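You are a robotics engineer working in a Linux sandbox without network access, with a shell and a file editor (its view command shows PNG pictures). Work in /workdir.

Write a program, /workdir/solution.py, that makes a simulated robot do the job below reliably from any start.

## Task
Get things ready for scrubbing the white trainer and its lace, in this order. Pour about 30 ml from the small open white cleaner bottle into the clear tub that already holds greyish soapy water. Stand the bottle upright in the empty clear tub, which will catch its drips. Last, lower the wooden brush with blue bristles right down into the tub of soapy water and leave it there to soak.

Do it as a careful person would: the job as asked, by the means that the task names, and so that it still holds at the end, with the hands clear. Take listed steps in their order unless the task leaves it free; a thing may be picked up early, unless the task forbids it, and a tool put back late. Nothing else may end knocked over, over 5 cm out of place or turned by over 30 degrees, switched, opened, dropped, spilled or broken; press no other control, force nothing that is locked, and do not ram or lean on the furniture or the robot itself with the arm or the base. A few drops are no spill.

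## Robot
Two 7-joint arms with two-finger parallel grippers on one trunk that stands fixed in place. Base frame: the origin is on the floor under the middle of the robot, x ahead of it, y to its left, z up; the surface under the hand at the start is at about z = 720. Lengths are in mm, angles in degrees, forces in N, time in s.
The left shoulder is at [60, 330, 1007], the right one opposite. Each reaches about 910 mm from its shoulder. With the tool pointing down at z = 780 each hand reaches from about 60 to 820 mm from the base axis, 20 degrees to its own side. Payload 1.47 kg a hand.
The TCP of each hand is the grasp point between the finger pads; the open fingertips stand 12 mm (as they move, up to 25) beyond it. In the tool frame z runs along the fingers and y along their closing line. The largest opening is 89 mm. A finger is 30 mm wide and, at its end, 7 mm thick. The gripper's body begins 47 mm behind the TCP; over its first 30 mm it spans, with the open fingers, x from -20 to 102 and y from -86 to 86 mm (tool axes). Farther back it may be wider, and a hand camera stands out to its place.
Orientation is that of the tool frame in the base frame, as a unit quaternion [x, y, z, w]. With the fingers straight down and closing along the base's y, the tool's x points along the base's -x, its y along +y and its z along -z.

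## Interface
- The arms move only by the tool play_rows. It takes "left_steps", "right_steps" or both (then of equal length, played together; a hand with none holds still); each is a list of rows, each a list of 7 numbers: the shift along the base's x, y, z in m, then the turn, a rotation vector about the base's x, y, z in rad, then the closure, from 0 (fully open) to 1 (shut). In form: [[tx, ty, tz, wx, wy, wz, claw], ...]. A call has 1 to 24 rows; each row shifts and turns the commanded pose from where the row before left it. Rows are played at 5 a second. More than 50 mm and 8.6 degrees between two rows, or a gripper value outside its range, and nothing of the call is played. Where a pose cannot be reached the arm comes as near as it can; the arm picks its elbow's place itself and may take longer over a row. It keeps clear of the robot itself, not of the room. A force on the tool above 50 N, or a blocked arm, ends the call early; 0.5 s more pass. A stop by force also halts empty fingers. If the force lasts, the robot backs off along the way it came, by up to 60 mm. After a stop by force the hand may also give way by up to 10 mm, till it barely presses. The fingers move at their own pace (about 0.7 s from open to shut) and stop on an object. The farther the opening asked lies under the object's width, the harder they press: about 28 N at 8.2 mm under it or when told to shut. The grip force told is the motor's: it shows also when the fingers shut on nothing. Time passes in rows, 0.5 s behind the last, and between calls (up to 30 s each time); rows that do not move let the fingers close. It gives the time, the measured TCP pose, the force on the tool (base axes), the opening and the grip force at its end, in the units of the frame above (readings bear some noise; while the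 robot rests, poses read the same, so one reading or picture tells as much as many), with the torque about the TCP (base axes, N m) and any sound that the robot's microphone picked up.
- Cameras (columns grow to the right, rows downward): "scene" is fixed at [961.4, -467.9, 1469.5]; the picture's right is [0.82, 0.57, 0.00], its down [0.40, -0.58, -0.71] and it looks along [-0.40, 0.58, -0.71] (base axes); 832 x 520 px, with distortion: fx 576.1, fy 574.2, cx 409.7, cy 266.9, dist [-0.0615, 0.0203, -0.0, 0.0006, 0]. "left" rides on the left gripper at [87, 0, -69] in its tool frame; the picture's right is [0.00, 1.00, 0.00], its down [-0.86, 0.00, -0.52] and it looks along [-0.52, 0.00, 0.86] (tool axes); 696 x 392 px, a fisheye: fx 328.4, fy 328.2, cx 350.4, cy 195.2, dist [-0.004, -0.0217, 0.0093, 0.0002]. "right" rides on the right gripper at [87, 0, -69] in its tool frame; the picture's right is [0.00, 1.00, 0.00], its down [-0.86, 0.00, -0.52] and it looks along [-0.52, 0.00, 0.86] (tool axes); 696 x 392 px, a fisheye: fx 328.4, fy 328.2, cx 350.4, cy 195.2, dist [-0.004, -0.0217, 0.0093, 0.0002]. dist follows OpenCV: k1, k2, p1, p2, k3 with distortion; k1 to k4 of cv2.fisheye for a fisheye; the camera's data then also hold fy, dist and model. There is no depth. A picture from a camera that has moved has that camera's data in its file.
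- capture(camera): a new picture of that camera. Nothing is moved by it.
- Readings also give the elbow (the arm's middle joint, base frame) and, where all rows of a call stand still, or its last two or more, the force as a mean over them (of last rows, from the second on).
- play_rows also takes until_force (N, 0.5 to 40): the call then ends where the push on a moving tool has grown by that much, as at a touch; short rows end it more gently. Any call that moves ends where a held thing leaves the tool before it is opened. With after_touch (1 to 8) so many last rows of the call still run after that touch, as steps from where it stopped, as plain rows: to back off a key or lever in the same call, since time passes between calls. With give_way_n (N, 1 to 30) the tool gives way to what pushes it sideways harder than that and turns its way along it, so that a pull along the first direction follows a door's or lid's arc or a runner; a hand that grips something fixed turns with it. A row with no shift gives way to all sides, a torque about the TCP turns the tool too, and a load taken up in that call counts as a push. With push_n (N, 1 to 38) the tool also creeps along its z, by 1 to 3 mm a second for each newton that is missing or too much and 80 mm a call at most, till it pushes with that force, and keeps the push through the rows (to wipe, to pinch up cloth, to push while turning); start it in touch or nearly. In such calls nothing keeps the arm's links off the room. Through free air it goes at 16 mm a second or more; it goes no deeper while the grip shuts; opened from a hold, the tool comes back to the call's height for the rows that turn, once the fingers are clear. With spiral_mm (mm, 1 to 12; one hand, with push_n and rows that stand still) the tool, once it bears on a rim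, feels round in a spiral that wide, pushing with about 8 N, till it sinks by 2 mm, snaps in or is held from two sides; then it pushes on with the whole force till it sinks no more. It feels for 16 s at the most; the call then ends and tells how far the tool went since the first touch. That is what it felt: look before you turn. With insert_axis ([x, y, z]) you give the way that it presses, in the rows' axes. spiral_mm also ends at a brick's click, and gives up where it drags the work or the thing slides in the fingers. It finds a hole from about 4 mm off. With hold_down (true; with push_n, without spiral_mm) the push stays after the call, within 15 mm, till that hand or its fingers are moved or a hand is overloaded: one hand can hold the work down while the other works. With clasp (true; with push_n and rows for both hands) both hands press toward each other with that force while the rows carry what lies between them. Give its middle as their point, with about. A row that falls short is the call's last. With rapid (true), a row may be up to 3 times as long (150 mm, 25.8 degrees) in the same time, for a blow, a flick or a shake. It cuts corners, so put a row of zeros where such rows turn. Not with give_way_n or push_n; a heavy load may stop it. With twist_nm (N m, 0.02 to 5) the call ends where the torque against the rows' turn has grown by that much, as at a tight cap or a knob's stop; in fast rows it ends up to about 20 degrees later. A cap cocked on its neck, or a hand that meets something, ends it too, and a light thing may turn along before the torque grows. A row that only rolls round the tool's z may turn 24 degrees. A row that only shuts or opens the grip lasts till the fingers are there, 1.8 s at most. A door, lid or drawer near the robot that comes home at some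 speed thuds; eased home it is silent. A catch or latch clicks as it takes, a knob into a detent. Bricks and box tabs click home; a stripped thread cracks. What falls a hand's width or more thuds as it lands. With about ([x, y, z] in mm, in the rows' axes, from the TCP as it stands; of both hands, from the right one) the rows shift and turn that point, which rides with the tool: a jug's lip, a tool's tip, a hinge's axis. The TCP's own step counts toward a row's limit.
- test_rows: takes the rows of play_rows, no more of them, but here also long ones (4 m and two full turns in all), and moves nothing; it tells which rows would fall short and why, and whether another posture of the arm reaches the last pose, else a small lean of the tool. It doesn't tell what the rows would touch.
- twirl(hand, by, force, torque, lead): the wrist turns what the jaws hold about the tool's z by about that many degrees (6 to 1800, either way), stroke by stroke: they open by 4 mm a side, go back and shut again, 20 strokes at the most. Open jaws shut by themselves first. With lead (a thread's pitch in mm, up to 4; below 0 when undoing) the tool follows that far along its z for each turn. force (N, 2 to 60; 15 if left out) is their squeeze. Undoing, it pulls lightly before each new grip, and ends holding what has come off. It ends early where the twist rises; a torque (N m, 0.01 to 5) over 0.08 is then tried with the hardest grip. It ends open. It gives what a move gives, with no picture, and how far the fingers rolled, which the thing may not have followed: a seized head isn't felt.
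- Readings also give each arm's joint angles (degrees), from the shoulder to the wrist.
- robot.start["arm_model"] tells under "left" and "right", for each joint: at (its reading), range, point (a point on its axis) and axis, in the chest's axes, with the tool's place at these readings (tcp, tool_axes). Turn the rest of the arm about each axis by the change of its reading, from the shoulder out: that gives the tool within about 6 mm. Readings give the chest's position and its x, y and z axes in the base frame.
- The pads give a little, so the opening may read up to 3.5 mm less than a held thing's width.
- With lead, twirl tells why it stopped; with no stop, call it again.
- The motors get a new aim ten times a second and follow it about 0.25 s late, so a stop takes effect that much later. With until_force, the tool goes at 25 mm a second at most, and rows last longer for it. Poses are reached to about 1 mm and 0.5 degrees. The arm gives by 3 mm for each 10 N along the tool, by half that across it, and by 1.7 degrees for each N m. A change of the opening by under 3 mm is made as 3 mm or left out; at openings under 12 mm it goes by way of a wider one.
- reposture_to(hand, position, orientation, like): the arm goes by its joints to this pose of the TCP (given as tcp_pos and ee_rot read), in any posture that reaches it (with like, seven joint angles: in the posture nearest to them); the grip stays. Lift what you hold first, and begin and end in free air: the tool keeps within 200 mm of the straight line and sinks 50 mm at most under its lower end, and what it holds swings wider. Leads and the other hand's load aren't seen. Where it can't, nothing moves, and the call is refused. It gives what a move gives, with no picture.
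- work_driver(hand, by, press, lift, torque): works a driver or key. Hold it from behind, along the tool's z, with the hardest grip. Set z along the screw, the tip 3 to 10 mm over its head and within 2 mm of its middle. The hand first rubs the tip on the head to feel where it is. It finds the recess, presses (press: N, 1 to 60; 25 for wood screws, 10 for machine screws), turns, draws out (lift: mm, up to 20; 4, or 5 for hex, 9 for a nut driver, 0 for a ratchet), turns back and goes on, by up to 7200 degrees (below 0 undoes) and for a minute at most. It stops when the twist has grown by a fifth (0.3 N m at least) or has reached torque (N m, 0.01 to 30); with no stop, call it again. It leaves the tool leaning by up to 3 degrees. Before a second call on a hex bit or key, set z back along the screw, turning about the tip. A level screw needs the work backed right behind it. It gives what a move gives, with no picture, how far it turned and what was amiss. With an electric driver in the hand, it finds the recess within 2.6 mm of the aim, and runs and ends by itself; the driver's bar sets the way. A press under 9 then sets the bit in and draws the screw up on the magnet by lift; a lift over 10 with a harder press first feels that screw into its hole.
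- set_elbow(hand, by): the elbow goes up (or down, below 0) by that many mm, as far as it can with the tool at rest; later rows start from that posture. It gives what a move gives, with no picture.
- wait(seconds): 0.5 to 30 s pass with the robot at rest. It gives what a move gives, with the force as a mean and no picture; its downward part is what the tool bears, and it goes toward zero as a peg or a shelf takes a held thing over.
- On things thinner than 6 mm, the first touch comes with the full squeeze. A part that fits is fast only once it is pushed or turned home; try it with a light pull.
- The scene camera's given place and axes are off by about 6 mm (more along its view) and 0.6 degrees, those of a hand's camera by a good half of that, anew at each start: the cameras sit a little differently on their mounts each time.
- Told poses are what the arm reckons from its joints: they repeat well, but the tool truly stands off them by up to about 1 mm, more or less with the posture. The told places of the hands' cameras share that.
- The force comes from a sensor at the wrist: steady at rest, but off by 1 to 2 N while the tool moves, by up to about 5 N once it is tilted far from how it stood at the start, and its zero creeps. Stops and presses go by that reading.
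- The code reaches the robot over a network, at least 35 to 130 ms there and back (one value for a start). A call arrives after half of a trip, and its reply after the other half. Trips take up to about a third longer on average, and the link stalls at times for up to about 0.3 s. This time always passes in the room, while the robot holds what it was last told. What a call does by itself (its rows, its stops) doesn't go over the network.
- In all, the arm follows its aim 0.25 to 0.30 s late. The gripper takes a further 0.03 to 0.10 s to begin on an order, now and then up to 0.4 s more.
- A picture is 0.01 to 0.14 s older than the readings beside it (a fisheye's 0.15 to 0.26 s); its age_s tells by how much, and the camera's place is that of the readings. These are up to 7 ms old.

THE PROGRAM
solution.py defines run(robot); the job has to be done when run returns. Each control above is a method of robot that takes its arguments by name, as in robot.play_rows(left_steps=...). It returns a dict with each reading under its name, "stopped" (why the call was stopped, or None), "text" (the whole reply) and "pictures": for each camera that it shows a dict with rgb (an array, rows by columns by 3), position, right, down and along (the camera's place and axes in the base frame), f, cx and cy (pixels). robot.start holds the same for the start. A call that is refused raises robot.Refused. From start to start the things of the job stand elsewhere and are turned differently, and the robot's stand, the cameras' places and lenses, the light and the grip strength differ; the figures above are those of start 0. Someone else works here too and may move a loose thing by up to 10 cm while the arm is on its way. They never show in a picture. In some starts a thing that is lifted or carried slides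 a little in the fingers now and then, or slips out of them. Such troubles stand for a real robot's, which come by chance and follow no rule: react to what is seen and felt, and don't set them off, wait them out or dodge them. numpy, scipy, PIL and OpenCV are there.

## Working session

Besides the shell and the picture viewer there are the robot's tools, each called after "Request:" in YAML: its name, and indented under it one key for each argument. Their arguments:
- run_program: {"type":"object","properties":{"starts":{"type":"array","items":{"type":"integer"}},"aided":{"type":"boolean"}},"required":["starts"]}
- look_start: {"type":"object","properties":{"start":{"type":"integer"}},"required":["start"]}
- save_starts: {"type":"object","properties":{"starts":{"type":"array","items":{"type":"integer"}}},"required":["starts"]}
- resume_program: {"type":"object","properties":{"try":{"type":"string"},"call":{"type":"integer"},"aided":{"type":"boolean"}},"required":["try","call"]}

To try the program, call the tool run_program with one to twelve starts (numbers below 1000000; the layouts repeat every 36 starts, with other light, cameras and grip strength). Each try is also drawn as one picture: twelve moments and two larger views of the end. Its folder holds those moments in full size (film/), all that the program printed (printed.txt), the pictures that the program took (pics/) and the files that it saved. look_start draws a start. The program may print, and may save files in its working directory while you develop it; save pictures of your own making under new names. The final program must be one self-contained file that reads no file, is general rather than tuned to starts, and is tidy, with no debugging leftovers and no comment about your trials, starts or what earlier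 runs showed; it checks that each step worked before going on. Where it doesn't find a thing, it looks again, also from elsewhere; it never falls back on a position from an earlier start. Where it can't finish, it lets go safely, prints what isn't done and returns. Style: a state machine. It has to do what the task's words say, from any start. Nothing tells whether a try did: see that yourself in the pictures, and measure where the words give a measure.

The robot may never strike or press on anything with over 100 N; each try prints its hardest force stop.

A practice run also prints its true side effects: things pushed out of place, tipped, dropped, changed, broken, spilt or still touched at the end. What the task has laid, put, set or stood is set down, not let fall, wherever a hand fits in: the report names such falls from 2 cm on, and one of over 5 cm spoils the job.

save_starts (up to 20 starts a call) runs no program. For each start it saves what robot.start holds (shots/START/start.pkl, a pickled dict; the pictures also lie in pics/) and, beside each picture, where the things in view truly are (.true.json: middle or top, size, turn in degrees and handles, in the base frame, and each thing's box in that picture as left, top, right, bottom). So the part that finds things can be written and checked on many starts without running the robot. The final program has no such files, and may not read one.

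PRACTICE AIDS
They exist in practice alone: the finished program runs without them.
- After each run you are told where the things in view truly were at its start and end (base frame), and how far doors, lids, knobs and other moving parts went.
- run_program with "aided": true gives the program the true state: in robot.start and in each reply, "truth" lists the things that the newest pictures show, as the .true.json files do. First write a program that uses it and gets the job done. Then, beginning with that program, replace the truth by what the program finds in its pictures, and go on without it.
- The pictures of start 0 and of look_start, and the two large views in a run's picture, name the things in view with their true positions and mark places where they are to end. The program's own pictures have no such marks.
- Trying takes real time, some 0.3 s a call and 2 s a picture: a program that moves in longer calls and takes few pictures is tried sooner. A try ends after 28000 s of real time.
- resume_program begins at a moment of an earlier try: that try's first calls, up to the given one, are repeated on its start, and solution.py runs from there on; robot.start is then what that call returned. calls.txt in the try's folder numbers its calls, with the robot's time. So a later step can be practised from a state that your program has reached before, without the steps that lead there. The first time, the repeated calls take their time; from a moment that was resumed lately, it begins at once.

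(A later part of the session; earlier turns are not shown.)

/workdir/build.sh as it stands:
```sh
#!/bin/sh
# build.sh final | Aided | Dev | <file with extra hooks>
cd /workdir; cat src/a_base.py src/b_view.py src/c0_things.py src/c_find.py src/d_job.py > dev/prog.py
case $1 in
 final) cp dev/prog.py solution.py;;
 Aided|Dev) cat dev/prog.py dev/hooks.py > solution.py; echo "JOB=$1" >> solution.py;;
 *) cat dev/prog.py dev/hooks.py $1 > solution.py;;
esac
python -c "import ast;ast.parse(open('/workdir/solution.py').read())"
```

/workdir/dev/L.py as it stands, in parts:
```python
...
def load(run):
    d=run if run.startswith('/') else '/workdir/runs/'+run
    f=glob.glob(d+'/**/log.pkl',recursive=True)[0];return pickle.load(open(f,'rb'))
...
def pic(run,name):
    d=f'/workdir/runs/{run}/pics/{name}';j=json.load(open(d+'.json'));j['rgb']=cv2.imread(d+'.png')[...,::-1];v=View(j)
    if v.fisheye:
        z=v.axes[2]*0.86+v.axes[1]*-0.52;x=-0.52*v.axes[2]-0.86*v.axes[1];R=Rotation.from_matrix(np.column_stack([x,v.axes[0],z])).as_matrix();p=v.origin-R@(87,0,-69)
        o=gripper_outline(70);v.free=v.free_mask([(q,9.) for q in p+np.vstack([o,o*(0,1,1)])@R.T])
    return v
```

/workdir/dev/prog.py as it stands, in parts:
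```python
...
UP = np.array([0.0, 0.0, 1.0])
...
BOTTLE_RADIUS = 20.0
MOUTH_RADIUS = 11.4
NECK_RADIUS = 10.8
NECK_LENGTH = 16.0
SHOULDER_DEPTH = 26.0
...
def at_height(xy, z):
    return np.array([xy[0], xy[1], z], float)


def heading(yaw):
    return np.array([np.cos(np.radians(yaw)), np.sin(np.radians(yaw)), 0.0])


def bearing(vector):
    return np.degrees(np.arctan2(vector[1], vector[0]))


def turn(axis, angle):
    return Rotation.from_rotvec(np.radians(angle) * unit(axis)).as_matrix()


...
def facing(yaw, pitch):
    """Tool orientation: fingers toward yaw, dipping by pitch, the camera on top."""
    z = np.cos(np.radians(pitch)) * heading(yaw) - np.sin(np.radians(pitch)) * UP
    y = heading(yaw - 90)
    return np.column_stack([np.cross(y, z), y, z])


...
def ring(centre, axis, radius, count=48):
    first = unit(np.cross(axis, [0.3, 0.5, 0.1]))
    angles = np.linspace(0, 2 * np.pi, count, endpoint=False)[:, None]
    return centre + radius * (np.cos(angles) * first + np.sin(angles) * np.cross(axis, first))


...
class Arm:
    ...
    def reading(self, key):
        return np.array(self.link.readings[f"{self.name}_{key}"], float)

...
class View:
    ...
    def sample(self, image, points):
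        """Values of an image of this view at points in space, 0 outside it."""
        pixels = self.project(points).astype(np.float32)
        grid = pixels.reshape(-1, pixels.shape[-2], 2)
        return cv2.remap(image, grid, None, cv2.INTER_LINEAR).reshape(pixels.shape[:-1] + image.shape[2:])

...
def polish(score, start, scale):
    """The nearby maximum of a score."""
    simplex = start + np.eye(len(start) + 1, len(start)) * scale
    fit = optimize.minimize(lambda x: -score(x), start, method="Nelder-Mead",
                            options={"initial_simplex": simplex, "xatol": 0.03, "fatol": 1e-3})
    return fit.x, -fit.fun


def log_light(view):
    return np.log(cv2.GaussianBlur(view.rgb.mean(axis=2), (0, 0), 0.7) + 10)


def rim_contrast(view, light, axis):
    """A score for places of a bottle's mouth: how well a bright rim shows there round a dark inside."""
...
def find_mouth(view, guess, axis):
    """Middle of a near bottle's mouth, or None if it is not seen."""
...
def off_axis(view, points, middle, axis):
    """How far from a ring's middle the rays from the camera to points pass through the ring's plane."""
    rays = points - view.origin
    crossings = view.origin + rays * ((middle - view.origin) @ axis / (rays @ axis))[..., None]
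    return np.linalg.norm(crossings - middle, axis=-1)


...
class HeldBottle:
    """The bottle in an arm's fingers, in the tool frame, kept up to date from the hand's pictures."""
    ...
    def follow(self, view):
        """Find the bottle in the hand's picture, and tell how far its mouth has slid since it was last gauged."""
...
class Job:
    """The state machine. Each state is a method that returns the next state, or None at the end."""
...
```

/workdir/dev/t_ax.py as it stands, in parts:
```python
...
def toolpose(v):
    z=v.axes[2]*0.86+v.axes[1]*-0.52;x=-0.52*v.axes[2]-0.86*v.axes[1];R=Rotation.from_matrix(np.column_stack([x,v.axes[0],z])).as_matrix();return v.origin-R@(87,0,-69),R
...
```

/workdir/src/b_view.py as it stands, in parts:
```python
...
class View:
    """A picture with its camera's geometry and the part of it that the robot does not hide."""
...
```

View /workdir/view/r068.png

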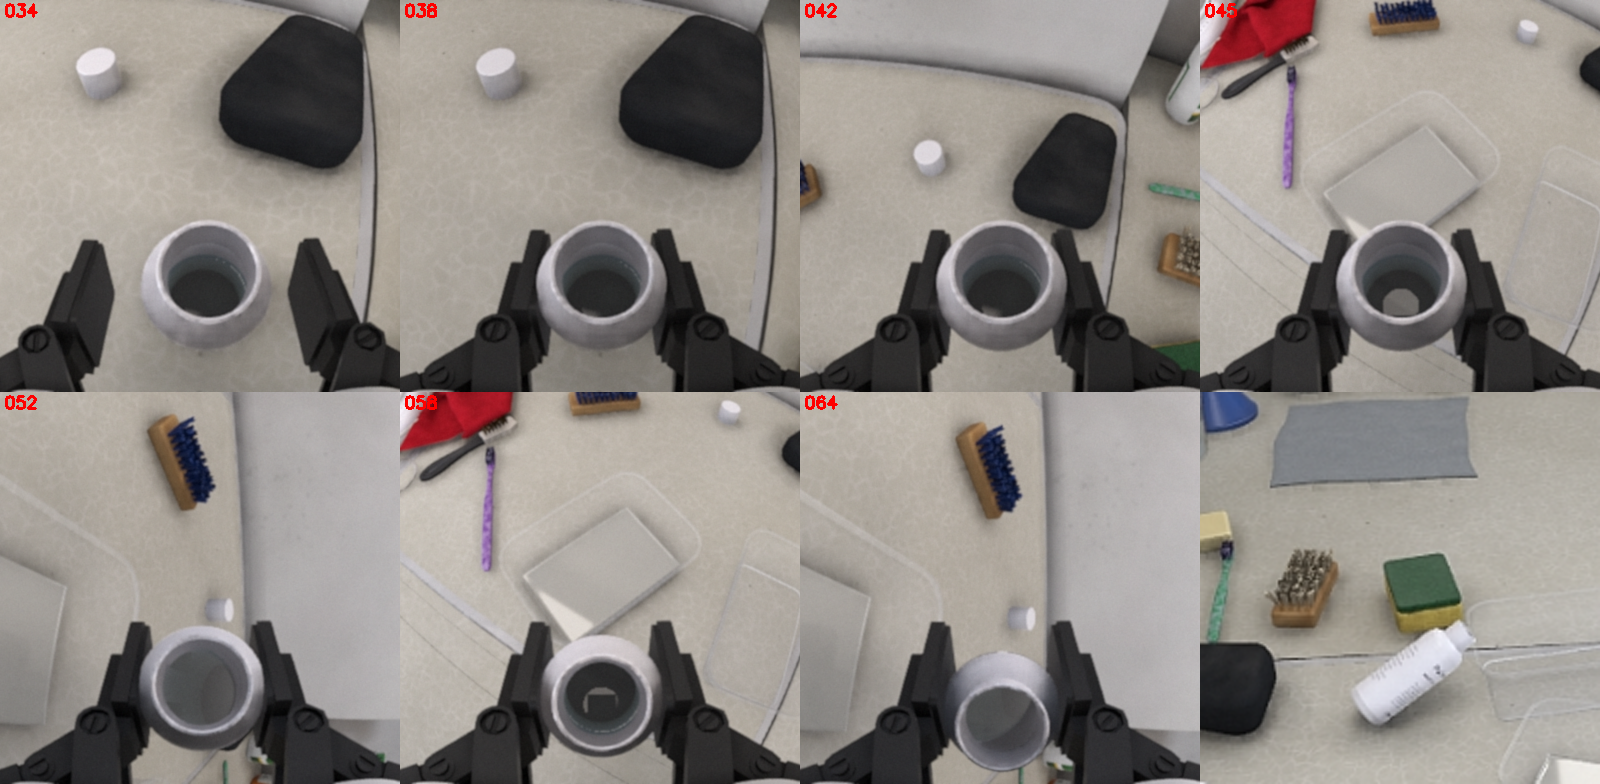

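```bash
cd /workdir && cat dev/t_ax.py; cat dev/L.py | head -40; python dev/t_ax.py 068_start1157 034 038 042 045 052 058 064; ls dev/x*.py; cat dev/x9.py 2>/dev/null | head -30
```

```text
from L import *
import types
def toolpose(v):
    z=v.axes[2]*0.86+v.axes[1]*-0.52;x=-0.52*v.axes[2]-0.86*v.axes[1];R=Rotation.from_matrix(np.column_stack([x,v.axes[0],z])).as_matrix();return v.origin-R@(87,0,-69),R
if __name__=='__main__':
    run=sys.argv[1];ns=sys.argv[2:];v=pic(run,ns[0]);p,R=toolpose(v);arm=types.SimpleNamespace(position=p,rotation=R)
    m=find_mouth(v,at_height(p+10*heading(bearing(R[:,2])),834),UP);hb=HeldBottle(arm,m);ims=[]
    for n in ns[1:]:
        v=pic(run,n);arm.position,arm.rotation=toolpose(v)
        try:
            c=hb.gauge(v) if hb.tilt<30 else ('slide',round(hb.follow(v),1))
        except Trouble as t: c=t
        print(n,'hand pitch %.1f'%np.degrees(np.arcsin(-arm.rotation[2,2])),'believed %.1f'%hb.pitch,np.round(hb.mouth,1),c)
        im=v.rgb.copy()
        for d,r in((0,11.4),(112,18.8),(114,20),(26,20)):
            for u in v.project(ring(arm.position+arm.rotation@(hb.mouth-d*hb.axis),arm.rotation@hb.axis,r,24)): cv2.circle(im,tuple(int(round(x)) for x in u),0,(255,255,0) if d>100 else (255,0,0),-1)
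        ims.append(label(cv2.resize(np.clip(im[170:392,250:450]*1.2,0,255).astype(np.uint8),None,fx=1.35,fy=1.35),n))
    grid(ims,5,'a')
import sys;sys.path.insert(0,'/workdir/dev')
from prog import *
import pickle,glob,os
from lib import label,grid,BOT,WET,DRY,BRU
def tp(t,o=0): return Place(np.array(t['centre'][:2]),t['yaw']+o)
def load(run):
    d=run if run.startswith('/') else '/workdir/runs/'+run
    f=glob.glob(d+'/**/log.pkl',recursive=True)[0];return pickle.load(open(f,'rb'))
def rgb(e): return cv2.imdecode(e['png'],1)[...,::-1]
def mk(e):
    im=rgb(e);v=View(dict(e['pic'],rgb=im),(),e.get('err',0) if e['cam']=='scene' else 0);v.free=np.unpackbits(e['free'])[:im.shape[0]*im.shape[1]].reshape(im.shape[:2]).astype(np.float32);return v
def pose(e,h=None):
    h=h or e['arm'];return np.array(e['read'][h+'_tcp_pos']),Rotation.from_quat(e['read'][h+'_ee_rot']).as_matrix()
def tilt(e): return np.degrees(np.arccos((pose(e)[1]@e['held'][1])[2]))
def masked(e):
    v=mk(e);im=v.rgb.copy();im[v.free==0]*=(1,.6,.6);return im.astype(np.uint8)
def crop(e,k=2.5,gain=1.3):
    v=mk(e);p,R=pose(e);u=v.project(p+R@e['held'][0])
    c=cv2.getRectSubPix(v.rgb,(110,110),tuple(u));c=cv2.resize(c,None,fx=k,fy=k,interpolation=cv2.INTER_CUBIC)
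    return label(np.clip(c*gain,0,255).astype(np.uint8),f'{tilt(e):.1f}')
def tilt(e): return np.degrees(np.arccos(np.clip((pose(e)[1]@e['held'][1])[2],-1,1)))
def crop(e,k=2.5,gain=1.2):
    v=mk(e);c=cv2.resize(v.rgb[220:350,280:410],None,fx=k,fy=k,interpolation=cv2.INTER_CUBIC)
    return label(np.clip(c*gain,0,255).astype(np.uint8),f'{tilt(e):.1f}/{e["truth"][BOT]["tilt"]}')

def to_base(place, local, z):
    xy = place.xy + np.asarray(local, float) @ turn(UP, place.yaw)[:2, :2].T
    return np.concatenate([xy, np.broadcast_to(z, xy.shape[:-1])[..., None]], axis=-1)



import json
def pic(run,name):
    d=f'/workdir/runs/{run}/pics/{name}';j=json.load(open(d+'.json'));j['rgb']=cv2.imread(d+'.png')[...,::-1];v=View(j)
    if v.fisheye:
        z=v.axes[2]*0.86+v.axes[1]*-0.52;x=-0.52*v.axes[2]-0.86*v.axes[1];R=Rotation.from_matrix(np.column_stack([x,v.axes[0],z])).as_matrix();p=v.origin-R@(87,0,-69)
        o=gripper_outline(70);v.free=v.free_mask([(q,9.) for q in p+np.vstack([o,o*(0,1,1)])@R.T])
    return v
dev/x1.py
dev/x10.py
dev/x11.py
dev/x12.py
dev/x13.py
dev/x14.py
dev/x15.py
dev/x2.py
dev/x3.py
dev/x4.py
dev/x5.py
dev/x6.py
dev/x7.py
dev/x8.py
dev/x9.py

def run(robot):
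    j=Job(robot);a=j.arm=j.arms[1];a.closure=1;a.held_width=a.opening
    j.wet_tub=Place(np.array([526.,-233.]),1.);j.dry_tub=Place(np.array([612.,-367.]),-4.);j.bottle=np.array([927.,-175.]);j.brush=Place(np.array([733.,-65.]),-18.)
    j.taken_from=tuple(np.array(x) for x in [[917.2046748820942, -171.55656099880966, 788.9524681767575], [[0.5648607866268079, 0.1812387364315426, 0.8050371495453124], [0.10289392302565704, -0.9834380642170933, 0.1492059464409058], [0.8187460731727108, -0.001447157777897709, -0.5741539631480671]]])
    hb=j.held_bottle=HeldBottle(a,np.zeros(3));hb.mouth,hb.axis,hb.gauged_mouth=(np.array(x) for x in [[44.24867142096674, -3.0614448051414787, -17.61514845493733], [0.8846785212589103, -0.0014471577778975254, -0.46619933478878983], [42.39451217705187, -3.7162719847382015, -22.90840544189717]])
    j.full_readings=[45.1,45.9,43.0,44.6]
    real=j.survey
    def first():
        j.survey=real;return j.pour
    first.__name__='first';j.survey=first
    j.run()Traceback (most recent call last):
  File "/workdir/dev/t_ax.py", line 6, in <module>
    run=sys.argv[1];ns=sys.argv[2:];v=pic(run,ns[0]);p,R=toolpose(v);arm=types.SimpleNamespace(position=p,rotation=R)
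                                      ~~~^^^^^^^^^^^
  File "/workdir/dev/L.py", line 34, in pic
    d=f'/workdir/runs/{run}/pics/{name}';j=json.load(open(d+'.json'));j['rgb']=cv2.imread(d+'.png')[...,::-1];v=View(j)
                                                     ~~~~^^^^^^^^^^^
FileNotFoundError: [Errno 2] No such file or directory: '/workdir/runs/068_start1157/pics/034.json'
```

```bash
cd /workdir && python dev/t_ax.py 068_start1157 034_right 038_right 042_right 045_right 052_right 058_right 064_right; ls view | head -5; cat > dev/x16.py <<'E'
def run(robot):
    j=Job(robot);a=j.arms[1];a.closure=1
    p=robot.capture(camera='right')
    for t in p.get('truth') or robot.start['truth']:
        if 'cleaner bottle' in t['name']: print(t)
    print(a.position,np.round(a.rotation,3),a.opening,a.reading('contact_force'))
    robot.capture(camera='scene')
E
./build.sh dev/x16.py
```

```text
038_right hand pitch 34.8 believed 35.4 [ 35.4  -0.  -15.9] 52.2249096992869
042_right hand pitch 34.8 believed 35.4 [ 35.5   0.  -16. ] 52.25364247827024
045_right hand pitch 35.5 believed 35.4 [ 35.7   0.1 -16.1] 51.03673300372793
052_right hand pitch 21.3 believed 38.4 [ 30.5   0.5 -17.6] ('slide', np.float64(5.4))
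058_right hand pitch 38.0 believed 40.3 [ 25.8   0.2 -19.5] None
064_right hand pitch 22.8 believed 21.3 [ 16.5   0.5 -19.6] the bottle has slid too far down
a.png
b.png
m0.png
m1.png
m2.png
```

Request:
resume_program:
  try: "068_start1157"
  call: 60
  aided: true

```text
start 1157: the program ran to its end; ended at 106 s after 2 calls; force stops 0; side effects: cleaner bottle is still touched; picture: runs/069_start1157/film.png
truly, at the start (base frame, mm): white cleaner bottle middle [760.0, -147.0, 777.0], turned -129.0 degrees; right plastic tub middle [568.0, -6.0, 751.0], turned -111.0 degrees; left plastic tub middle [600.0, -185.0, 751.0], turned 97.0 degrees; blue scrubbing brush middle [809.0, 141.0, 737.0], turned -47.0 degrees; purple toothbrush middle [574.0, 161.0, 728.0], turned 40.0 degrees; black suede brush middle [630.0, 259.0, 730.0], turned -20.0 degrees
truly, at the end (base frame, mm): white cleaner bottle middle [761.0, -146.0, 898.0], turned -127.0 degrees; right plastic tub middle [568.0, -6.0, 751.0], turned -111.0 degrees; left plastic tub middle [600.0, -185.0, 751.0], turned 97.0 degrees; blue scrubbing brush middle [809.0, 141.0, 737.0], turned -47.0 degrees; black polishing block middle [923.0, -177.0, 742.0], turned -94.0 degrees; sponge middle [730.0, -330.0, 736.0]; white bottle cap middle [900.0, -30.0, 734.0], turned -90.0 degrees; pale soft brush middle [850.0, -350.0, 737.0], turned -98.0 degrees; white shoelace middle [555.0, 429.0, 735.0]; spray bottle trigger middle [1058.0, -322.0, 945.0], turned to -0.0 degrees (shut 0.0, open 20.0); green toothbrush middle [940.0, -370.0, 728.0], turned -86.0 degrees; unlaced white trainer middle [680.0, 486.0, 773.0], turned -138.0 degrees; black suede brush middle [630.0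, 259.0, 730.0], turned -20.0 degrees; spray bottle middle [1090.0, -340.0, 855.0], turned -30.0 degrees; purple toothbrush middle [574.0, 161.0, 728.0], turned 40.0 degrees; red cloth middle [739.0, 354.0, 733.0], its own corners [[571.0, 359.0, 743.0], [752.0, 344.0, 725.0], [831.0, 437.0, 723.0], [788.0, 363.0, 773.0]], 45% lying open
truly, parts that move: spray bottle trigger turns from 0 (shut) to 20 (open) degrees: -0 at the start, -0 to -0 on the way, -0 at the end
{'name': 'white cleaner bottle', 'centre': [761.0, -146.0, 898.0], 'size': [40.0, 40.0, 114.0], 'yaw': -127.0, 'tilt': 25, 'foot_top_z': [834.0, 961.0]}
[ 754.7 -146.   925. ] [[ 0.353  0.255  0.9  ]
 [ 0.089 -0.967  0.239]
 [ 0.931 -0.004 -0.364]] 37.9 [ 1.   0.  -2.2]
```

```bash
cd /workdir && python - <<'E'
import cv2,glob,numpy as np
a=cv2.imread('view/a.png');print(a.shape)
im=[cv2.imread('runs/068_start1157/pics/058_right.png'),cv2.imread('runs/068_start1157/pics/064_right.png'),cv2.imread(glob.glob('runs/069_start1157/pics/*_right.png')[-1])]
print(glob.glob('runs/069_start1157/pics/*_right.png'))
row=np.hstack([cv2.resize(i[212:392,260:440],(450,450),interpolation=cv2.INTER_CUBIC) for i in im])
cv2.imwrite('view/r068.png',np.vstack([a[:,:1350],row]))
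E
cat dev/t_ln.py; cat dev/mkds.py
```

```text
(600, 1350, 3)
['runs/069_start1157/pics/075_right.png']
from L import *
import time
D=pickle.load(open('/tmp/ds.pkl','rb'));half=int(sys.argv[1]);rng=np.random.default_rng(half);E=[]
ang=lambda a,b,h:np.degrees(np.arctan2(np.cross(b,a)@h,a@b))
for kind,name,pc,R,m,ax in D[half::2]:
    v=View(pc);h=R[:,1];off=rng.choice([-1,1])*rng.uniform(6,16);a0=turn(h,off)@ax
    m1=find_mouth(v,m+rng.normal(0,2,3),a0)
    if m1 is None: print(kind,name,'no mouth',round(off));continue
    t=time.time();m2,a1=find_lean(v,m1,a0,h,4);t=time.time()-t
    e=[ang(a1,ax,h),np.linalg.norm(m2-m)];E.append(e)
    if abs(e[0])>2.6 or e[1]>1.5: print(kind,name,round(off),np.round(e,1),'cam off %.0f'%np.linalg.norm(np.cross(v.origin-m,ax)),flush=True)
E=np.array(E);print('mean',E.mean(0).round(2),'sd',E.std(0).round(2),len(E),t)
from L import *
from t_ax import toolpose
D=[]
for f in sorted(glob.glob('/workdir/runs/034*/**/piv.pkl',recursive=True)):
    for k,(pc,p,R,b) in enumerate(pickle.load(open(f,'rb'))):
        v=View(pc);m=find_mouth(v,at_height(b,834),UP)
        if m is None: print('nomouth',f,k);continue
        D.append(('piv',f.split('start')[1].split('/')[0]+'_%d'%k,pc,R,m,UP))
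for run in sorted(glob.glob('/workdir/runs/01[6-9]_*')+glob.glob('/workdir/runs/02[03]_*')):
    try: log=load(run)[0]
    except Exception: continue
    for i,e in enumerate(log[:-2]):
        if e['cam']=='scene' or not e['held'] or e['cam']!=e['arm']: continue
        if not('bring_bottle_to' in e['stack'] or e['stack'][-3:-2]==['take_bottle'] or 'take_bottle' in e['stack'][-3:]): continue
        n=log[i+1] if log[i+1]['cam']!='scene' else log[i+2]
        if not n['held'] or np.allclose(n['held'][0],e['held'][0]): continue
        p,R=pose(e);ax=R@n['held'][1];t=e['truth'].get(BOT,{}).get('tilt')
        D.append(('log',os.path.basename(run)[1:3]+'_'+run.split('start')[1]+'_%d'%i,dict(e['pic'],rgb=np.ascontiguousarray(rgb(e))),R,p+R@n['held'][0],ax))
for n in('070','074','091','095','099'):
    d=f'/workdir/runs/033_start1076/pics/{n}_right';j=json.load(open(d+'.json'));j['rgb']=cv2.imread(d+'.png')[...,::-1];v=View(j);p,R=toolpose(v)
    ax=R@(facing(0,24).T@UP);D.append(('bad',n,j,R,find_mouth(v,p+R@(43,-3.5,-14),ax),ax))
pickle.dump(D,open('/tmp/ds.pkl','wb'));print(Counter(d[0] for d in D))
```

View /workdir/view/r068.png

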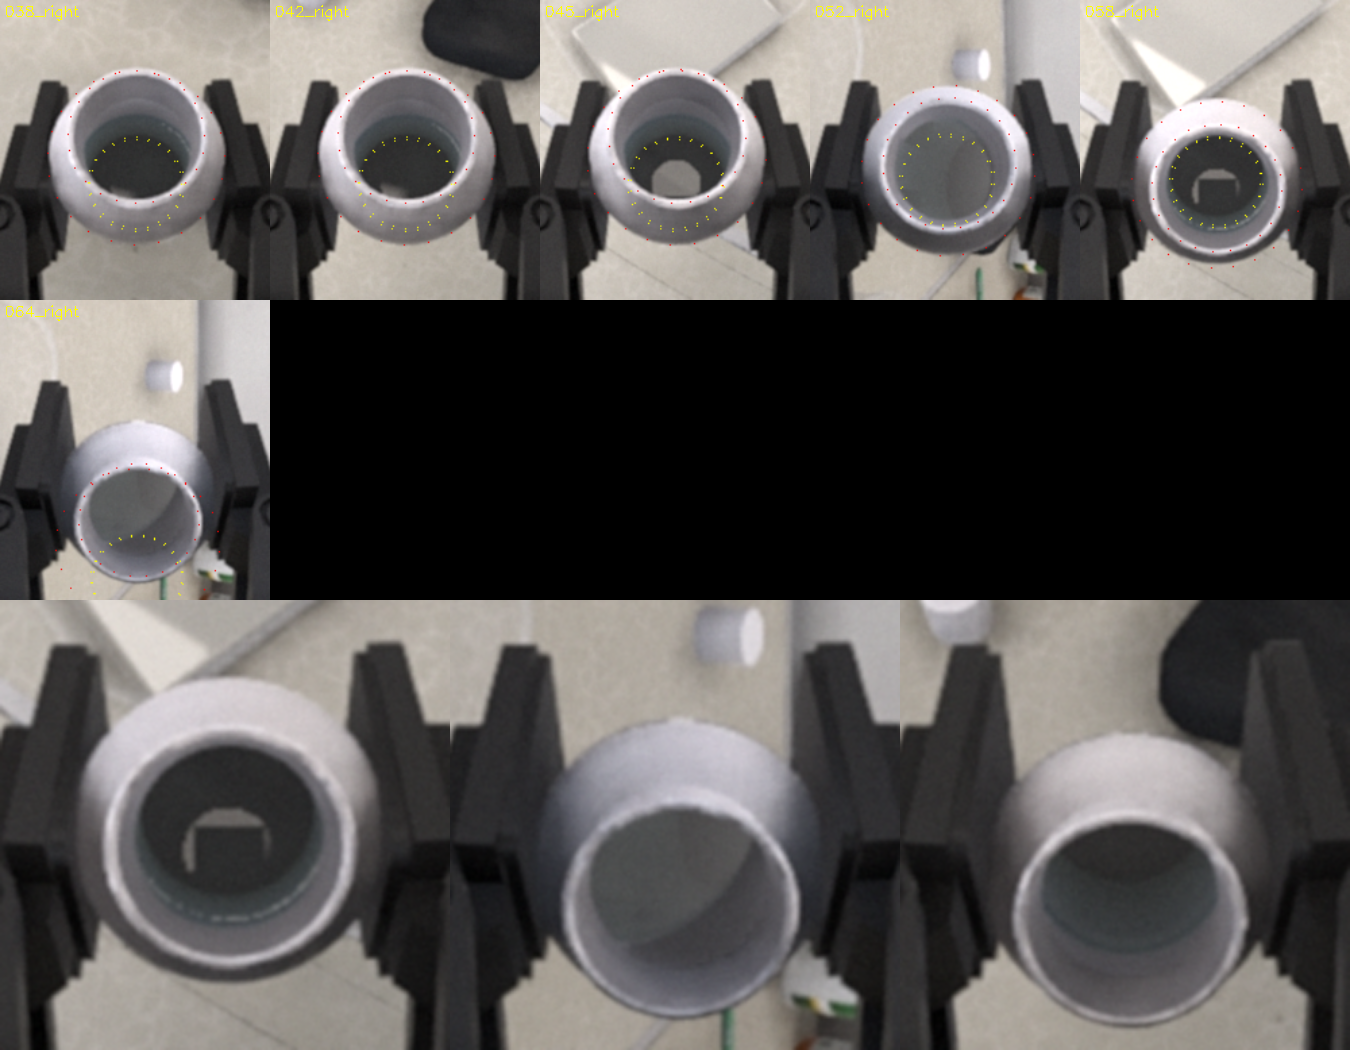

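```bash
cd /workdir && ./build.sh final && cat > dev/t_cv.py <<'E'
from L import *
from t_ax import toolpose
def curve(v,mouth,R,pitches):
    light=log_light(v);edges=((NECK_LENGTH,NECK_RADIUS,0.4),(NECK_LENGTH,NECK_RADIUS+1.2,1),(SHOULDER_DEPTH,BOTTLE_RADIUS,1))
    def sharp(top,now_axis,depth,radius):
        middle,outward=top-depth*now_axis,ring(np.zeros(3),now_axis,1.0,72);points=middle+radius*outward
        shown=(off_axis(v,points,top,now_axis)-MOUTH_RADIUS)*np.sign(radius-MOUTH_RADIUS)>1.4
        across=np.array([-4.5,-1.5,1.5,4.5])*np.linalg.norm(middle-v.origin)/v.focal[0]
        steps=np.diff(v.sample(light,points+across[:,None,None]*outward),axis=0)
        inner,edge,outer=np.abs(ndimage.uniform_filter1d(steps,5,mode='wrap'))
        return shown@np.tanh((edge-(inner+outer)/2)/0.1)
    p,_=toolpose(v)
    for k in pitches:
        ax=R@(facing(0,k).T@UP);top,c=polish(rim_contrast(v,light,ax),mouth,(0.5,0.5,2))
        s=[sh*sharp(top,ax,d,r) for d,r,sh in edges];print(k,np.round(R.T@(top-p),1),'%.1f'%(40*c),np.round(s,1),'%.1f'%(40*c+sum(s)))
for run,n,m in(('068_start1157','064_right',(25.8,.2,-19.5)),('069_start1157','075_right',(16.5,.5,-19.6))):
    v=pic(run,n);p,R=toolpose(v);ax=R@(facing(0,40).T@UP);mo=find_mouth(v,p+R@m,ax);print(n,R.T@(mo-p));curve(v,mo,R,range(16,62,3))
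E
python dev/t_cv.py
```

```text
064_right [ 15.51033863   0.46604139 -19.53441415]
16 [ 17.5   0.5 -20.1] 52.0 [-1.  -3.5 -7.7] 39.8
19 [ 16.9   0.5 -19.8] 53.4 [-1.3 -4.9 -3.3] 43.9
22 [ 16.4   0.5 -19.5] 54.2 [-1.4 10.3 -1.6] 61.6
25 [ 16.    0.5 -19.4] 54.5 [-1.3  0.  -8.5] 44.8
28 [ 15.6   0.5 -19.2] 54.9 [-1.8  0.  -3.9] 49.3
31 [ 15.6   0.5 -19.3] 55.1 [-2.8  0.  -0.6] 51.8
34 [ 15.4   0.4 -19.2] 55.4 [-8.2  0.  10.5] 57.7
37 [ 15.3   0.5 -19.3] 55.9 [-4.8  0.   5.1] 56.1
40 [ 15.5   0.5 -19.5] 56.5 [  2.4   0.  -17.5] 41.3
43 [ 15.8   0.5 -19.8] 56.9 [  8.    0.  -11.8] 53.1
46 [ 15.9   0.4 -20.1] 57.1 [1.9 0.9 5.1] 65.1
49 [ 16.5   0.5 -20.5] 57.0 [  0.2  -4.6 -20.5] 32.1
52 [ 17.    0.5 -21. ] 56.0 [ -0.9  -4.  -17.1] 34.1
55 [ 17.7   0.5 -21.6] 53.4 [ -0.3  -1.7 -13. ] 38.4
58 [ 18.    0.5 -22. ] 47.7 [ 0.2 -1.4 -8.5] 38.0
61 [ 17.9   0.4 -22.2] 40.1 [-0.1  0.3 -2.2] 38.2
075_right [ 13.37461697   0.23791659 -19.62287139]
16 [ 15.6   0.2 -20.4] 50.6 [ -1.5 -15.6  12. ] 45.6
19 [ 14.8   0.2 -20. ] 52.1 [-1.7 -9.3 17.4] 58.5
22 [ 14.4   0.2 -19.8] 53.0 [-2.2  8.3 16. ] 75.1
25 [ 13.9   0.2 -19.5] 53.6 [-1.3  0.  14.2] 66.5
28 [ 13.6   0.3 -19.4] 54.1 [-3.8  0.   2.4] 52.7
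31 [ 13.3   0.2 -19.3] 54.4 [-10.3   0.    4.5] 48.6
34 [ 13.2   0.2 -19.3] 54.7 [-8.5  0.  17. ] 63.3
37 [ 13.3   0.2 -19.5] 55.2 [ 5.8  0.  -2.1] 58.8
40 [ 13.4   0.2 -19.7] 55.7 [  7.1   0.  -12.8] 50.1
43 [ 13.8   0.2 -20. ] 56.0 [  3.8   0.  -18. ] 41.9
46 [ 14.2   0.2 -20.3] 56.3 [ 3.1 -0.4  6.2] 65.1
49 [ 14.6   0.2 -20.7] 56.2 [  2.4  -3.7 -26.7] 28.1
52 [ 15.2   0.2 -21.3] 55.3 [  5.6  -3.3 -10.1] 47.5
55 [ 15.8   0.2 -21.8] 51.9 [  8.1  -3.3 -12. ] 44.6
58 [ 16.3   0.2 -22.2] 44.8 [-5.6 -1.1 -9.8] 28.2
61 [ 14.6   0.2 -20. ] 34.6 [ 1.7 -0.3 -1.1] 34.8
```

```bash
cd /workdir; ls -la /tmp/ds.pkl; cat > dev/mk2.py <<'E'
from L import *
from t_ax import toolpose
import types
D=[]
for r in sorted(glob.glob('/workdir/runs/06[38]_*')+glob.glob('/workdir/runs/051_*')+glob.glob('/workdir/runs/044_*'))[int(sys.argv[1])::2]:
    run=os.path.basename(r);fs=sorted([os.path.basename(f)[:-4] for f in glob.glob(r+'/pics/*.png') if 'scene' not in f])[8:22]
    P=[]
    for n in fs:
        j=json.load(open(f'{r}/pics/{n}.json'));j['rgb']=np.ascontiguousarray(cv2.imread(f'{r}/pics/{n}.png')[...,::-1]);v=View(j);P.append((n,j,v,*toolpose(v)))
    k=[i for i in range(len(P)-1) if abs(P[i][3][2]-792)<8 and np.linalg.norm(P[i][3]-P[i+1][3])<2]
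    if not k: print(run,'none');continue
    k=k[0];n,j,v,p,R=P[k];m=find_mouth(v,at_height(p+10*heading(bearing(R[:,2])),834),UP)
    if m is None: continue
    arm=types.SimpleNamespace(position=p,rotation=R);hb=HeldBottle(arm,m)
    for n,j,v,p,R in P[k+1:k+7]:
        arm.position,arm.rotation=p,R
        try:
            if hb.follow(v)>1.2: break
        except Trouble: break
        if hb.tilt>30 or n==P[k+5][0]: D.append(('tilt' if hb.tilt>30 else 'up',run[-4:]+'_'+n,j,R,p+R@hb.mouth,R@hb.axis))
if sys.argv[1]=='0':
    for run,n in(('068_start1157','064_right'),('069_start1157','075_right')):
        j=json.load(open(f'/workdir/runs/{run}/pics/{n}.json'));j['rgb']=np.ascontiguousarray(cv2.imread(f'/workdir/runs/{run}/pics/{n}.png')[...,::-1]);v=View(j);p,R=toolpose(v)
        ax=R@(facing(0,46).T@UP);D.append(('bad',n,j,R,find_mouth(v,p+R@(15,0,-20),ax),ax))
pickle.dump(D,open('/tmp/ds2_%s.pkl'%sys.argv[1],'wb'));print(Counter(d[0] for d in D))
E
cd dev; (OMP_NUM_THREADS=1 python mk2.py 0 & OMP_NUM_THREADS=1 python mk2.py 1; wait); cat ../src/b_view.py | sed -n 1,45p
```

```text
-rw-r--r-- 1 agent agent 184320897 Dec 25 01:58 /tmp/ds.pkl
Counter({'tilt': 6, 'up': 6})
Counter({'tilt': 4, 'up': 2, 'bad': 2})


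# ---------------------------------------------------------------- pictures

class View:
    """A picture with its camera's geometry and the part of it that the robot does not hide."""

    def __init__(self, picture, hidden_by=(), error=0):
        self.rgb = np.asarray(picture["rgb"], np.float32)
        self.origin = np.array(picture["position"], float) - error
        self.axes = np.array([picture["right"], picture["down"], picture["along"]], float)
        self.focal = np.array([picture["f"], picture.get("fy", picture["f"])])
        self.centre = np.array([picture["cx"], picture["cy"]])
        self.distortion = np.array(picture.get("dist", np.zeros(5)), float)
        self.fisheye = picture.get("model") == "fisheye"
        self.free = self.free_mask(hidden_by)

    def project(self, points):
        """Pixel columns and rows of points; those behind the camera fall far outside the picture."""
        x, y, z = np.moveaxis((np.asarray(points, float) - self.origin) @ self.axes.T, -1, 0)
        k = self.distortion
        ahead = z > 0.3 * np.hypot(x, y)
        z = np.where(ahead, z, 1.0)
        if self.fisheye:
            radius = np.hypot(x, y) + 1e-9
            angle = np.arctan2(radius, z)
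            gain = angle * np.polyval([k[3], k[2], k[1], k[0], 1], angle ** 2) / radius
            u, v = x * gain, y * gain
        else:
            x, y = x / z, y / z
            square = x * x + y * y
            gain = np.polyval([k[4], k[1], k[0], 1], square)
            u = x * gain + 2 * k[2] * x * y + k[3] * (square + 2 * x * x)
            v = y * gain + 2 * k[3] * x * y + k[2] * (square + 2 * y * y)
        return np.where(ahead[..., None], np.stack([u, v], axis=-1) * self.focal + self.centre, -1e4)

    def free_mask(self, spheres):
        """1 for the pixels that show the room, 0 for those at the lens's edge or behind one of the spheres."""
        height, width = self.rgb.shape[:2]
        pixels = np.dstack(np.meshgrid(np.linspace(1, width - 2, width // 3), np.linspace(1, height - 2, height // 3)))
        distorted = ((pixels - self.centre) / self.focal).reshape(-1, 1, 2)
        straight = (cv2.fisheye if self.fisheye else cv2).undistortPoints(distorted, np.eye(3), self.distortion)
        rays = cv2.convertPointsToHomogeneous(straight)[:, 0] @ self.axes
        rays /= np.linalg.norm(rays, axis=1, keepdims=True)
        free = rays @ self.axes[2] > 0.5
```

```bash
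cd /workdir/dev && sed -i 's/            if hb.follow(v)>1.2: break/            if n==P[k+1][0]: hb.gauge(v)\n            elif hb.follow(v)>1.2: break/; s/if hb.tilt>30 or n==P\[k+5\]\[0\]:/if hb.tilt>30 or n==P[k+3][0]:/' mk2.py && (OMP_NUM_THREADS=1 python mk2.py 0 & OMP_NUM_THREADS=1 python mk2.py 1; wait)
cat > t_cue.py <<'E'
from L import *
D=[d for i,d in enumerate(pickle.load(open('/tmp/ds.pkl','rb'))) if d[0]!='log' or i%3==0]+pickle.load(open('/tmp/ds2_0.pkl','rb'))+pickle.load(open('/tmp/ds2_1.pkl','rb'))
out=[]
for kind,name,pc,R,m,ax in D[int(sys.argv[1])::2]:
    v=View(pc);light=log_light(v);h=R[:,1];tops=[]
    for k in range(-28,29):
        a=turn(h,k)@ax;top,c=polish(rim_contrast(v,light,a),m,(0.5,0.5,2));tops.append((top,a,c))
    out.append((kind,name,pc,R,tops))
pickle.dump(out,open('/tmp/tops_%s.pkl'%sys.argv[1],'wb'));print(Counter(o[0] for o in out))
E
time (OMP_NUM_THREADS=1 python t_cue.py 0 & OMP_NUM_THREADS=1 python t_cue.py 1; wait)
```

```text
Counter({'up': 20, 'tilt': 15, 'bad': 2})
Counter({'up': 18, 'tilt': 14})
Counter({'log': 31, 'piv': 17, 'tilt': 17, 'up': 16, 'bad': 4})
Counter({'log': 31, 'up': 22, 'piv': 18, 'tilt': 12, 'bad': 3})
real	0m35.625s
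user	1m8.963s
sys	0m0.677s
```

```bash
cd /workdir/dev && cat > t_cue2.py <<'E'
from L import *
O=pickle.load(open('/tmp/tops_0.pkl','rb'))+pickle.load(open('/tmp/tops_1.pkl','rb'))
F=[];S={}
for kind,name,pc,R,tops in O:
    v=View(pc);light=log_light(v);col=np.log(cv2.GaussianBlur(v.rgb,(0,0),1.2)+10)
    tint=col[...,1]-col[...,2]
    def edge(img,top,a,depth,radius,scale):
        middle,outward=top-depth*a,ring(np.zeros(3),a,1.0,72);points=middle+radius*outward
        shown=(off_axis(v,points,top,a)-MOUTH_RADIUS)*np.sign(radius-MOUTH_RADIUS)>1.4
        across=np.array([-4.5,-1.5,1.5,4.5])*np.linalg.norm(middle-v.origin)/v.focal[0]
        steps=np.diff(v.sample(img,points+across[:,None,None]*outward),axis=0)
        inner,e,outer=np.abs(ndimage.uniform_filter1d(steps,5,mode='wrap'))
        return shown,np.tanh((e-(inner+outer)/2)/scale)
    f=[]
    for i,(top,a,c) in enumerate(tops):
        row=[40*c]+[np.dot(*edge(light,top,a,d,r,.1)) for d,r in((16,10.8),(16,12),(26,20))]
        outward=ring(np.zeros(3),a,1.0,72);rim=top+MOUTH_RADIUS*outward
        rl,rt=np.median(v.sample(light,rim)),np.median(v.sample(tint,rim))
        inn=top-26*a+18.5*outward;out=top-26*a+21.7*outward
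        shown=off_axis(v,inn,top,a)>MOUTH_RADIUS+1.4
        li,lo,ti,to=v.sample(light,inn)-rl,v.sample(light,out)-rl,v.sample(tint,inn)-rt,v.sample(tint,out)-rt
        sh,e=edge(light,top,a,26,20,.1)
        front=np.abs(outward@R[:,1])<0.75
        row+=[shown@(li<-1.2),shown@np.clip((ti-0.02)/0.04,0,1),(shown*front)@np.tanh((to-ti)/0.04),(sh*front)@e,shown.sum()]
        f.append(row)
        if i==28: S.setdefault(kind,[]).append([np.min(li[shown]),np.median(li[shown]),np.median(ti[shown]),np.percentile(ti[shown],90),np.median(to[shown*front]),np.median((to-ti)[shown*front])])
    F.append((kind,name,np.array(f)))
pickle.dump(F,open('/tmp/F.pkl','wb'))
np.set_printoptions(precision=2,suppress=True,linewidth=150)
for k,s in S.items(): print(k,np.nanpercentile(s,5,axis=0),np.nanmedian(s,axis=0),np.nanpercentile(s,95,axis=0))
E
python t_cue2.py; cat > t_cue3.py <<'E'
import pickle,numpy as np
F=pickle.load(open('/tmp/F.pkl','rb'));K=np.arange(-28,29)
def ev(w,show=False):
    M=np.array([(lambda s:s[abs(K)<=3].max()-s[abs(K)>4].max())(f@w) for k,n,f in F])
    E=np.array([K[np.argmax(f@w)] for k,n,f in F])
    print(w,'fail',(abs(E)>3).sum(),'/',len(E),'margin p2 p10 p50',np.percentile(M,[2,10,50]).round(1),'sd %.2f'%E[abs(E)<=3].std(),[(F[i][0],F[i][1],int(E[i])) for i in np.where(abs(E)>3)[0]][:8] if show else '', 'bad',[round(M[i]) for i in range(len(F)) if F[i][0]=='bad'])
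for w in ([1,.4,1,1,0,0,0,0,0],[1,.4,1,1,-1,0,0,0,0],[1,.4,1,1,0,-1,0,0,0],[1,.4,1,1,-1,-1,0,0,0],[1,.4,1,1,0,0,1,0,0],[1,.4,1,1,-1,-1,1,0,0],[1,.4,1,0,-1,-1,1,1,0],[1,.4,1,0,0,0,0,1,0],[1,.4,1,0,0,0,1,1,0],[2,.4,1,1,-1,-1,1,0,0]): ev(np.array(w,float),True)
E
python t_cue3.py
```

```text
piv [-1.08 -0.89 -0.01  0.    0.03  0.  ] [-0.78 -0.58  0.01  0.02  0.06  0.05] [-0.45 -0.02  0.02  0.03  0.08  0.08]
log [-1.12 -0.67 -0.01  0.    0.05  0.04] [-0.73 -0.52  0.    0.01  0.06  0.06] [-0.62 -0.26  0.01  0.02  0.08  0.08]
bad [-1.23 -0.56 -0.02  0.01  0.   -0.01] [-0.74 -0.48  0.01  0.02  0.01 -0.01] [-0.67 -0.38  0.02  0.03  0.09  0.09]
up [-0.99 -0.62 -0.01  0.    0.04  0.03] [-0.79 -0.51 -0.    0.01  0.06  0.07] [-0.69 -0.43  0.01  0.02  0.07  0.07]
tilt [-1.08 -0.68 -0.01  0.    0.04  0.03] [-0.94 -0.53  0.    0.02  0.07  0.06] [-0.7  -0.43  0.02  0.03  0.09  0.09]
[1.  0.4 1.  1.  0.  0.  0.  0.  0. ] fail 4 / 171 margin p2 p10 p50 [14.1 28.3 40.9] sd 0.67 [('log', '23_69_21', -4), ('bad', '075_right', -24), ('log', '20_69_25', 4), ('bad', '064_right', -14)] bad [65, 55, -9, 58, 55, 58, -8]
[ 1.   0.4  1.   1.  -1.   0.   0.   0.   0. ] fail 4 / 171 margin p2 p10 p50 [14.7 29.2 41.8] sd 0.67 [('log', '23_69_21', -4), ('bad', '075_right', -24), ('log', '20_69_25', 4), ('bad', '064_right', -14)] bad [65, 56, -9, 58, 56, 59, -8]
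[ 1.   0.4  1.   1.   0.  -1.   0.   0.   0. ] fail 2 / 171 margin p2 p10 p50 [19.  38.7 50.6] sd 0.70 [('log', '23_69_21', -4), ('log', '20_69_25', 4)] bad [64, 60, 11, 58, 58, 63, 19]
[ 1.   0.4  1.   1.  -1.  -1.   0.   0.   0. ] fail 2 / 171 margin p2 p10 p50 [19.  38.7 50.6] sd 0.70 [('log', '23_69_21', -4), ('log', '20_69_25', 4)] bad [64, 61, 11, 58, 59, 63, 19]
[1.  0.4 1.  1.  0.  0.  1.  0.  0. ] fail 2 / 171 margin p2 p10 p50 [25.8 42.2 52. ] sd 0.66 [('log', '23_69_21', -4), ('log', '20_69_25', 4)] bad [61, 49, 9, 50, 52, 52, 17]
[ 1.   0.4  1.   1.  -1.  -1.   1.   0.   0. ] fail 2 / 171 margin p2 p10 p50 [28.4 44.6 55.8] sd 0.66 [('log', '23_69_21', -4), ('log', '20_69_25', 4)] bad [59, 57, 28, 49, 56, 58, 29]
[ 1.   0.4  1.   0.  -1.  -1.   1.   1.   0. ] fail 1 / 171 margin p2 p10 p50 [12.7 17.4 27.4] sd 0.77 [('log', '23_69_21', -4)] bad [33, 31, 27, 32, 34, 34, 25]
[1.  0.4 1.  0.  0.  0.  0.  1.  0. ] fail 4 / 171 margin p2 p10 p50 [ 4.   8.7 16.5] sd 0.73 [('log', '19_62_13', -12), ('log', '23_69_21', -4), ('log', '20_60_13', 4), ('log', '20_69_25', 4)] bad [37, 33, 7, 34, 30, 35, 3]
[1.  0.4 1.  0.  0.  0.  1.  1.  0. ] fail 1 / 171 margin p2 p10 p50 [11.6 17.  25.9] sd 0.77 [('log', '23_69_21', -4)] bad [35, 31, 21, 32, 30, 32, 20]
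[ 2.   0.4  1.   1.  -1.  -1.   1.   0.   0. ] fail 2 / 171 margin p2 p10 p50 [28.8 44.8 56.6] sd 0.66 [('log', '23_69_21', -4), ('log', '20_69_25', 4)] bad [60, 62, 29, 51, 59, 61, 29]
```

```bash
cd /workdir/dev && sed -i '$d' t_cue3.py && echo "for w in ([1,.4,1,1,0,-1.5,0,0,0],[1,.4,1,1,0,-2,0,0,0],[1,.4,1,1,0,-3,0,0,0],[1,.4,1,1,0,-2,1,0,0]): ev(np.array(w,float),True)" >> t_cue3.py && python t_cue3.py
```

```text
[ 1.   0.4  1.   1.   0.  -1.5  0.   0.   0. ] fail 2 / 171 margin p2 p10 p50 [20.4 38.7 51.9] sd 0.71 [('log', '23_69_21', -4), ('log', '20_69_25', 4)] bad [64, 61, 19, 57, 60, 63, 22]
[ 1.   0.4  1.   1.   0.  -2.   0.   0.   0. ] fail 2 / 171 margin p2 p10 p50 [22.2 39.  52.3] sd 0.71 [('log', '23_69_21', -4), ('log', '20_69_25', 4)] bad [63, 61, 22, 57, 61, 63, 25]
[ 1.   0.4  1.   1.   0.  -3.   0.   0.   0. ] fail 2 / 171 margin p2 p10 p50 [23.5 39.1 53.3] sd 0.72 [('log', '23_69_21', -4), ('log', '20_69_25', 4)] bad [62, 60, 28, 57, 63, 63, 31]
[ 1.   0.4  1.   1.   0.  -2.   1.   0.   0. ] fail 2 / 171 margin p2 p10 p50 [33.5 44.8 57.8] sd 0.69 [('log', '23_69_21', -4), ('log', '20_69_25', 4)] bad [58, 59, 34, 49, 59, 62, 34]
```

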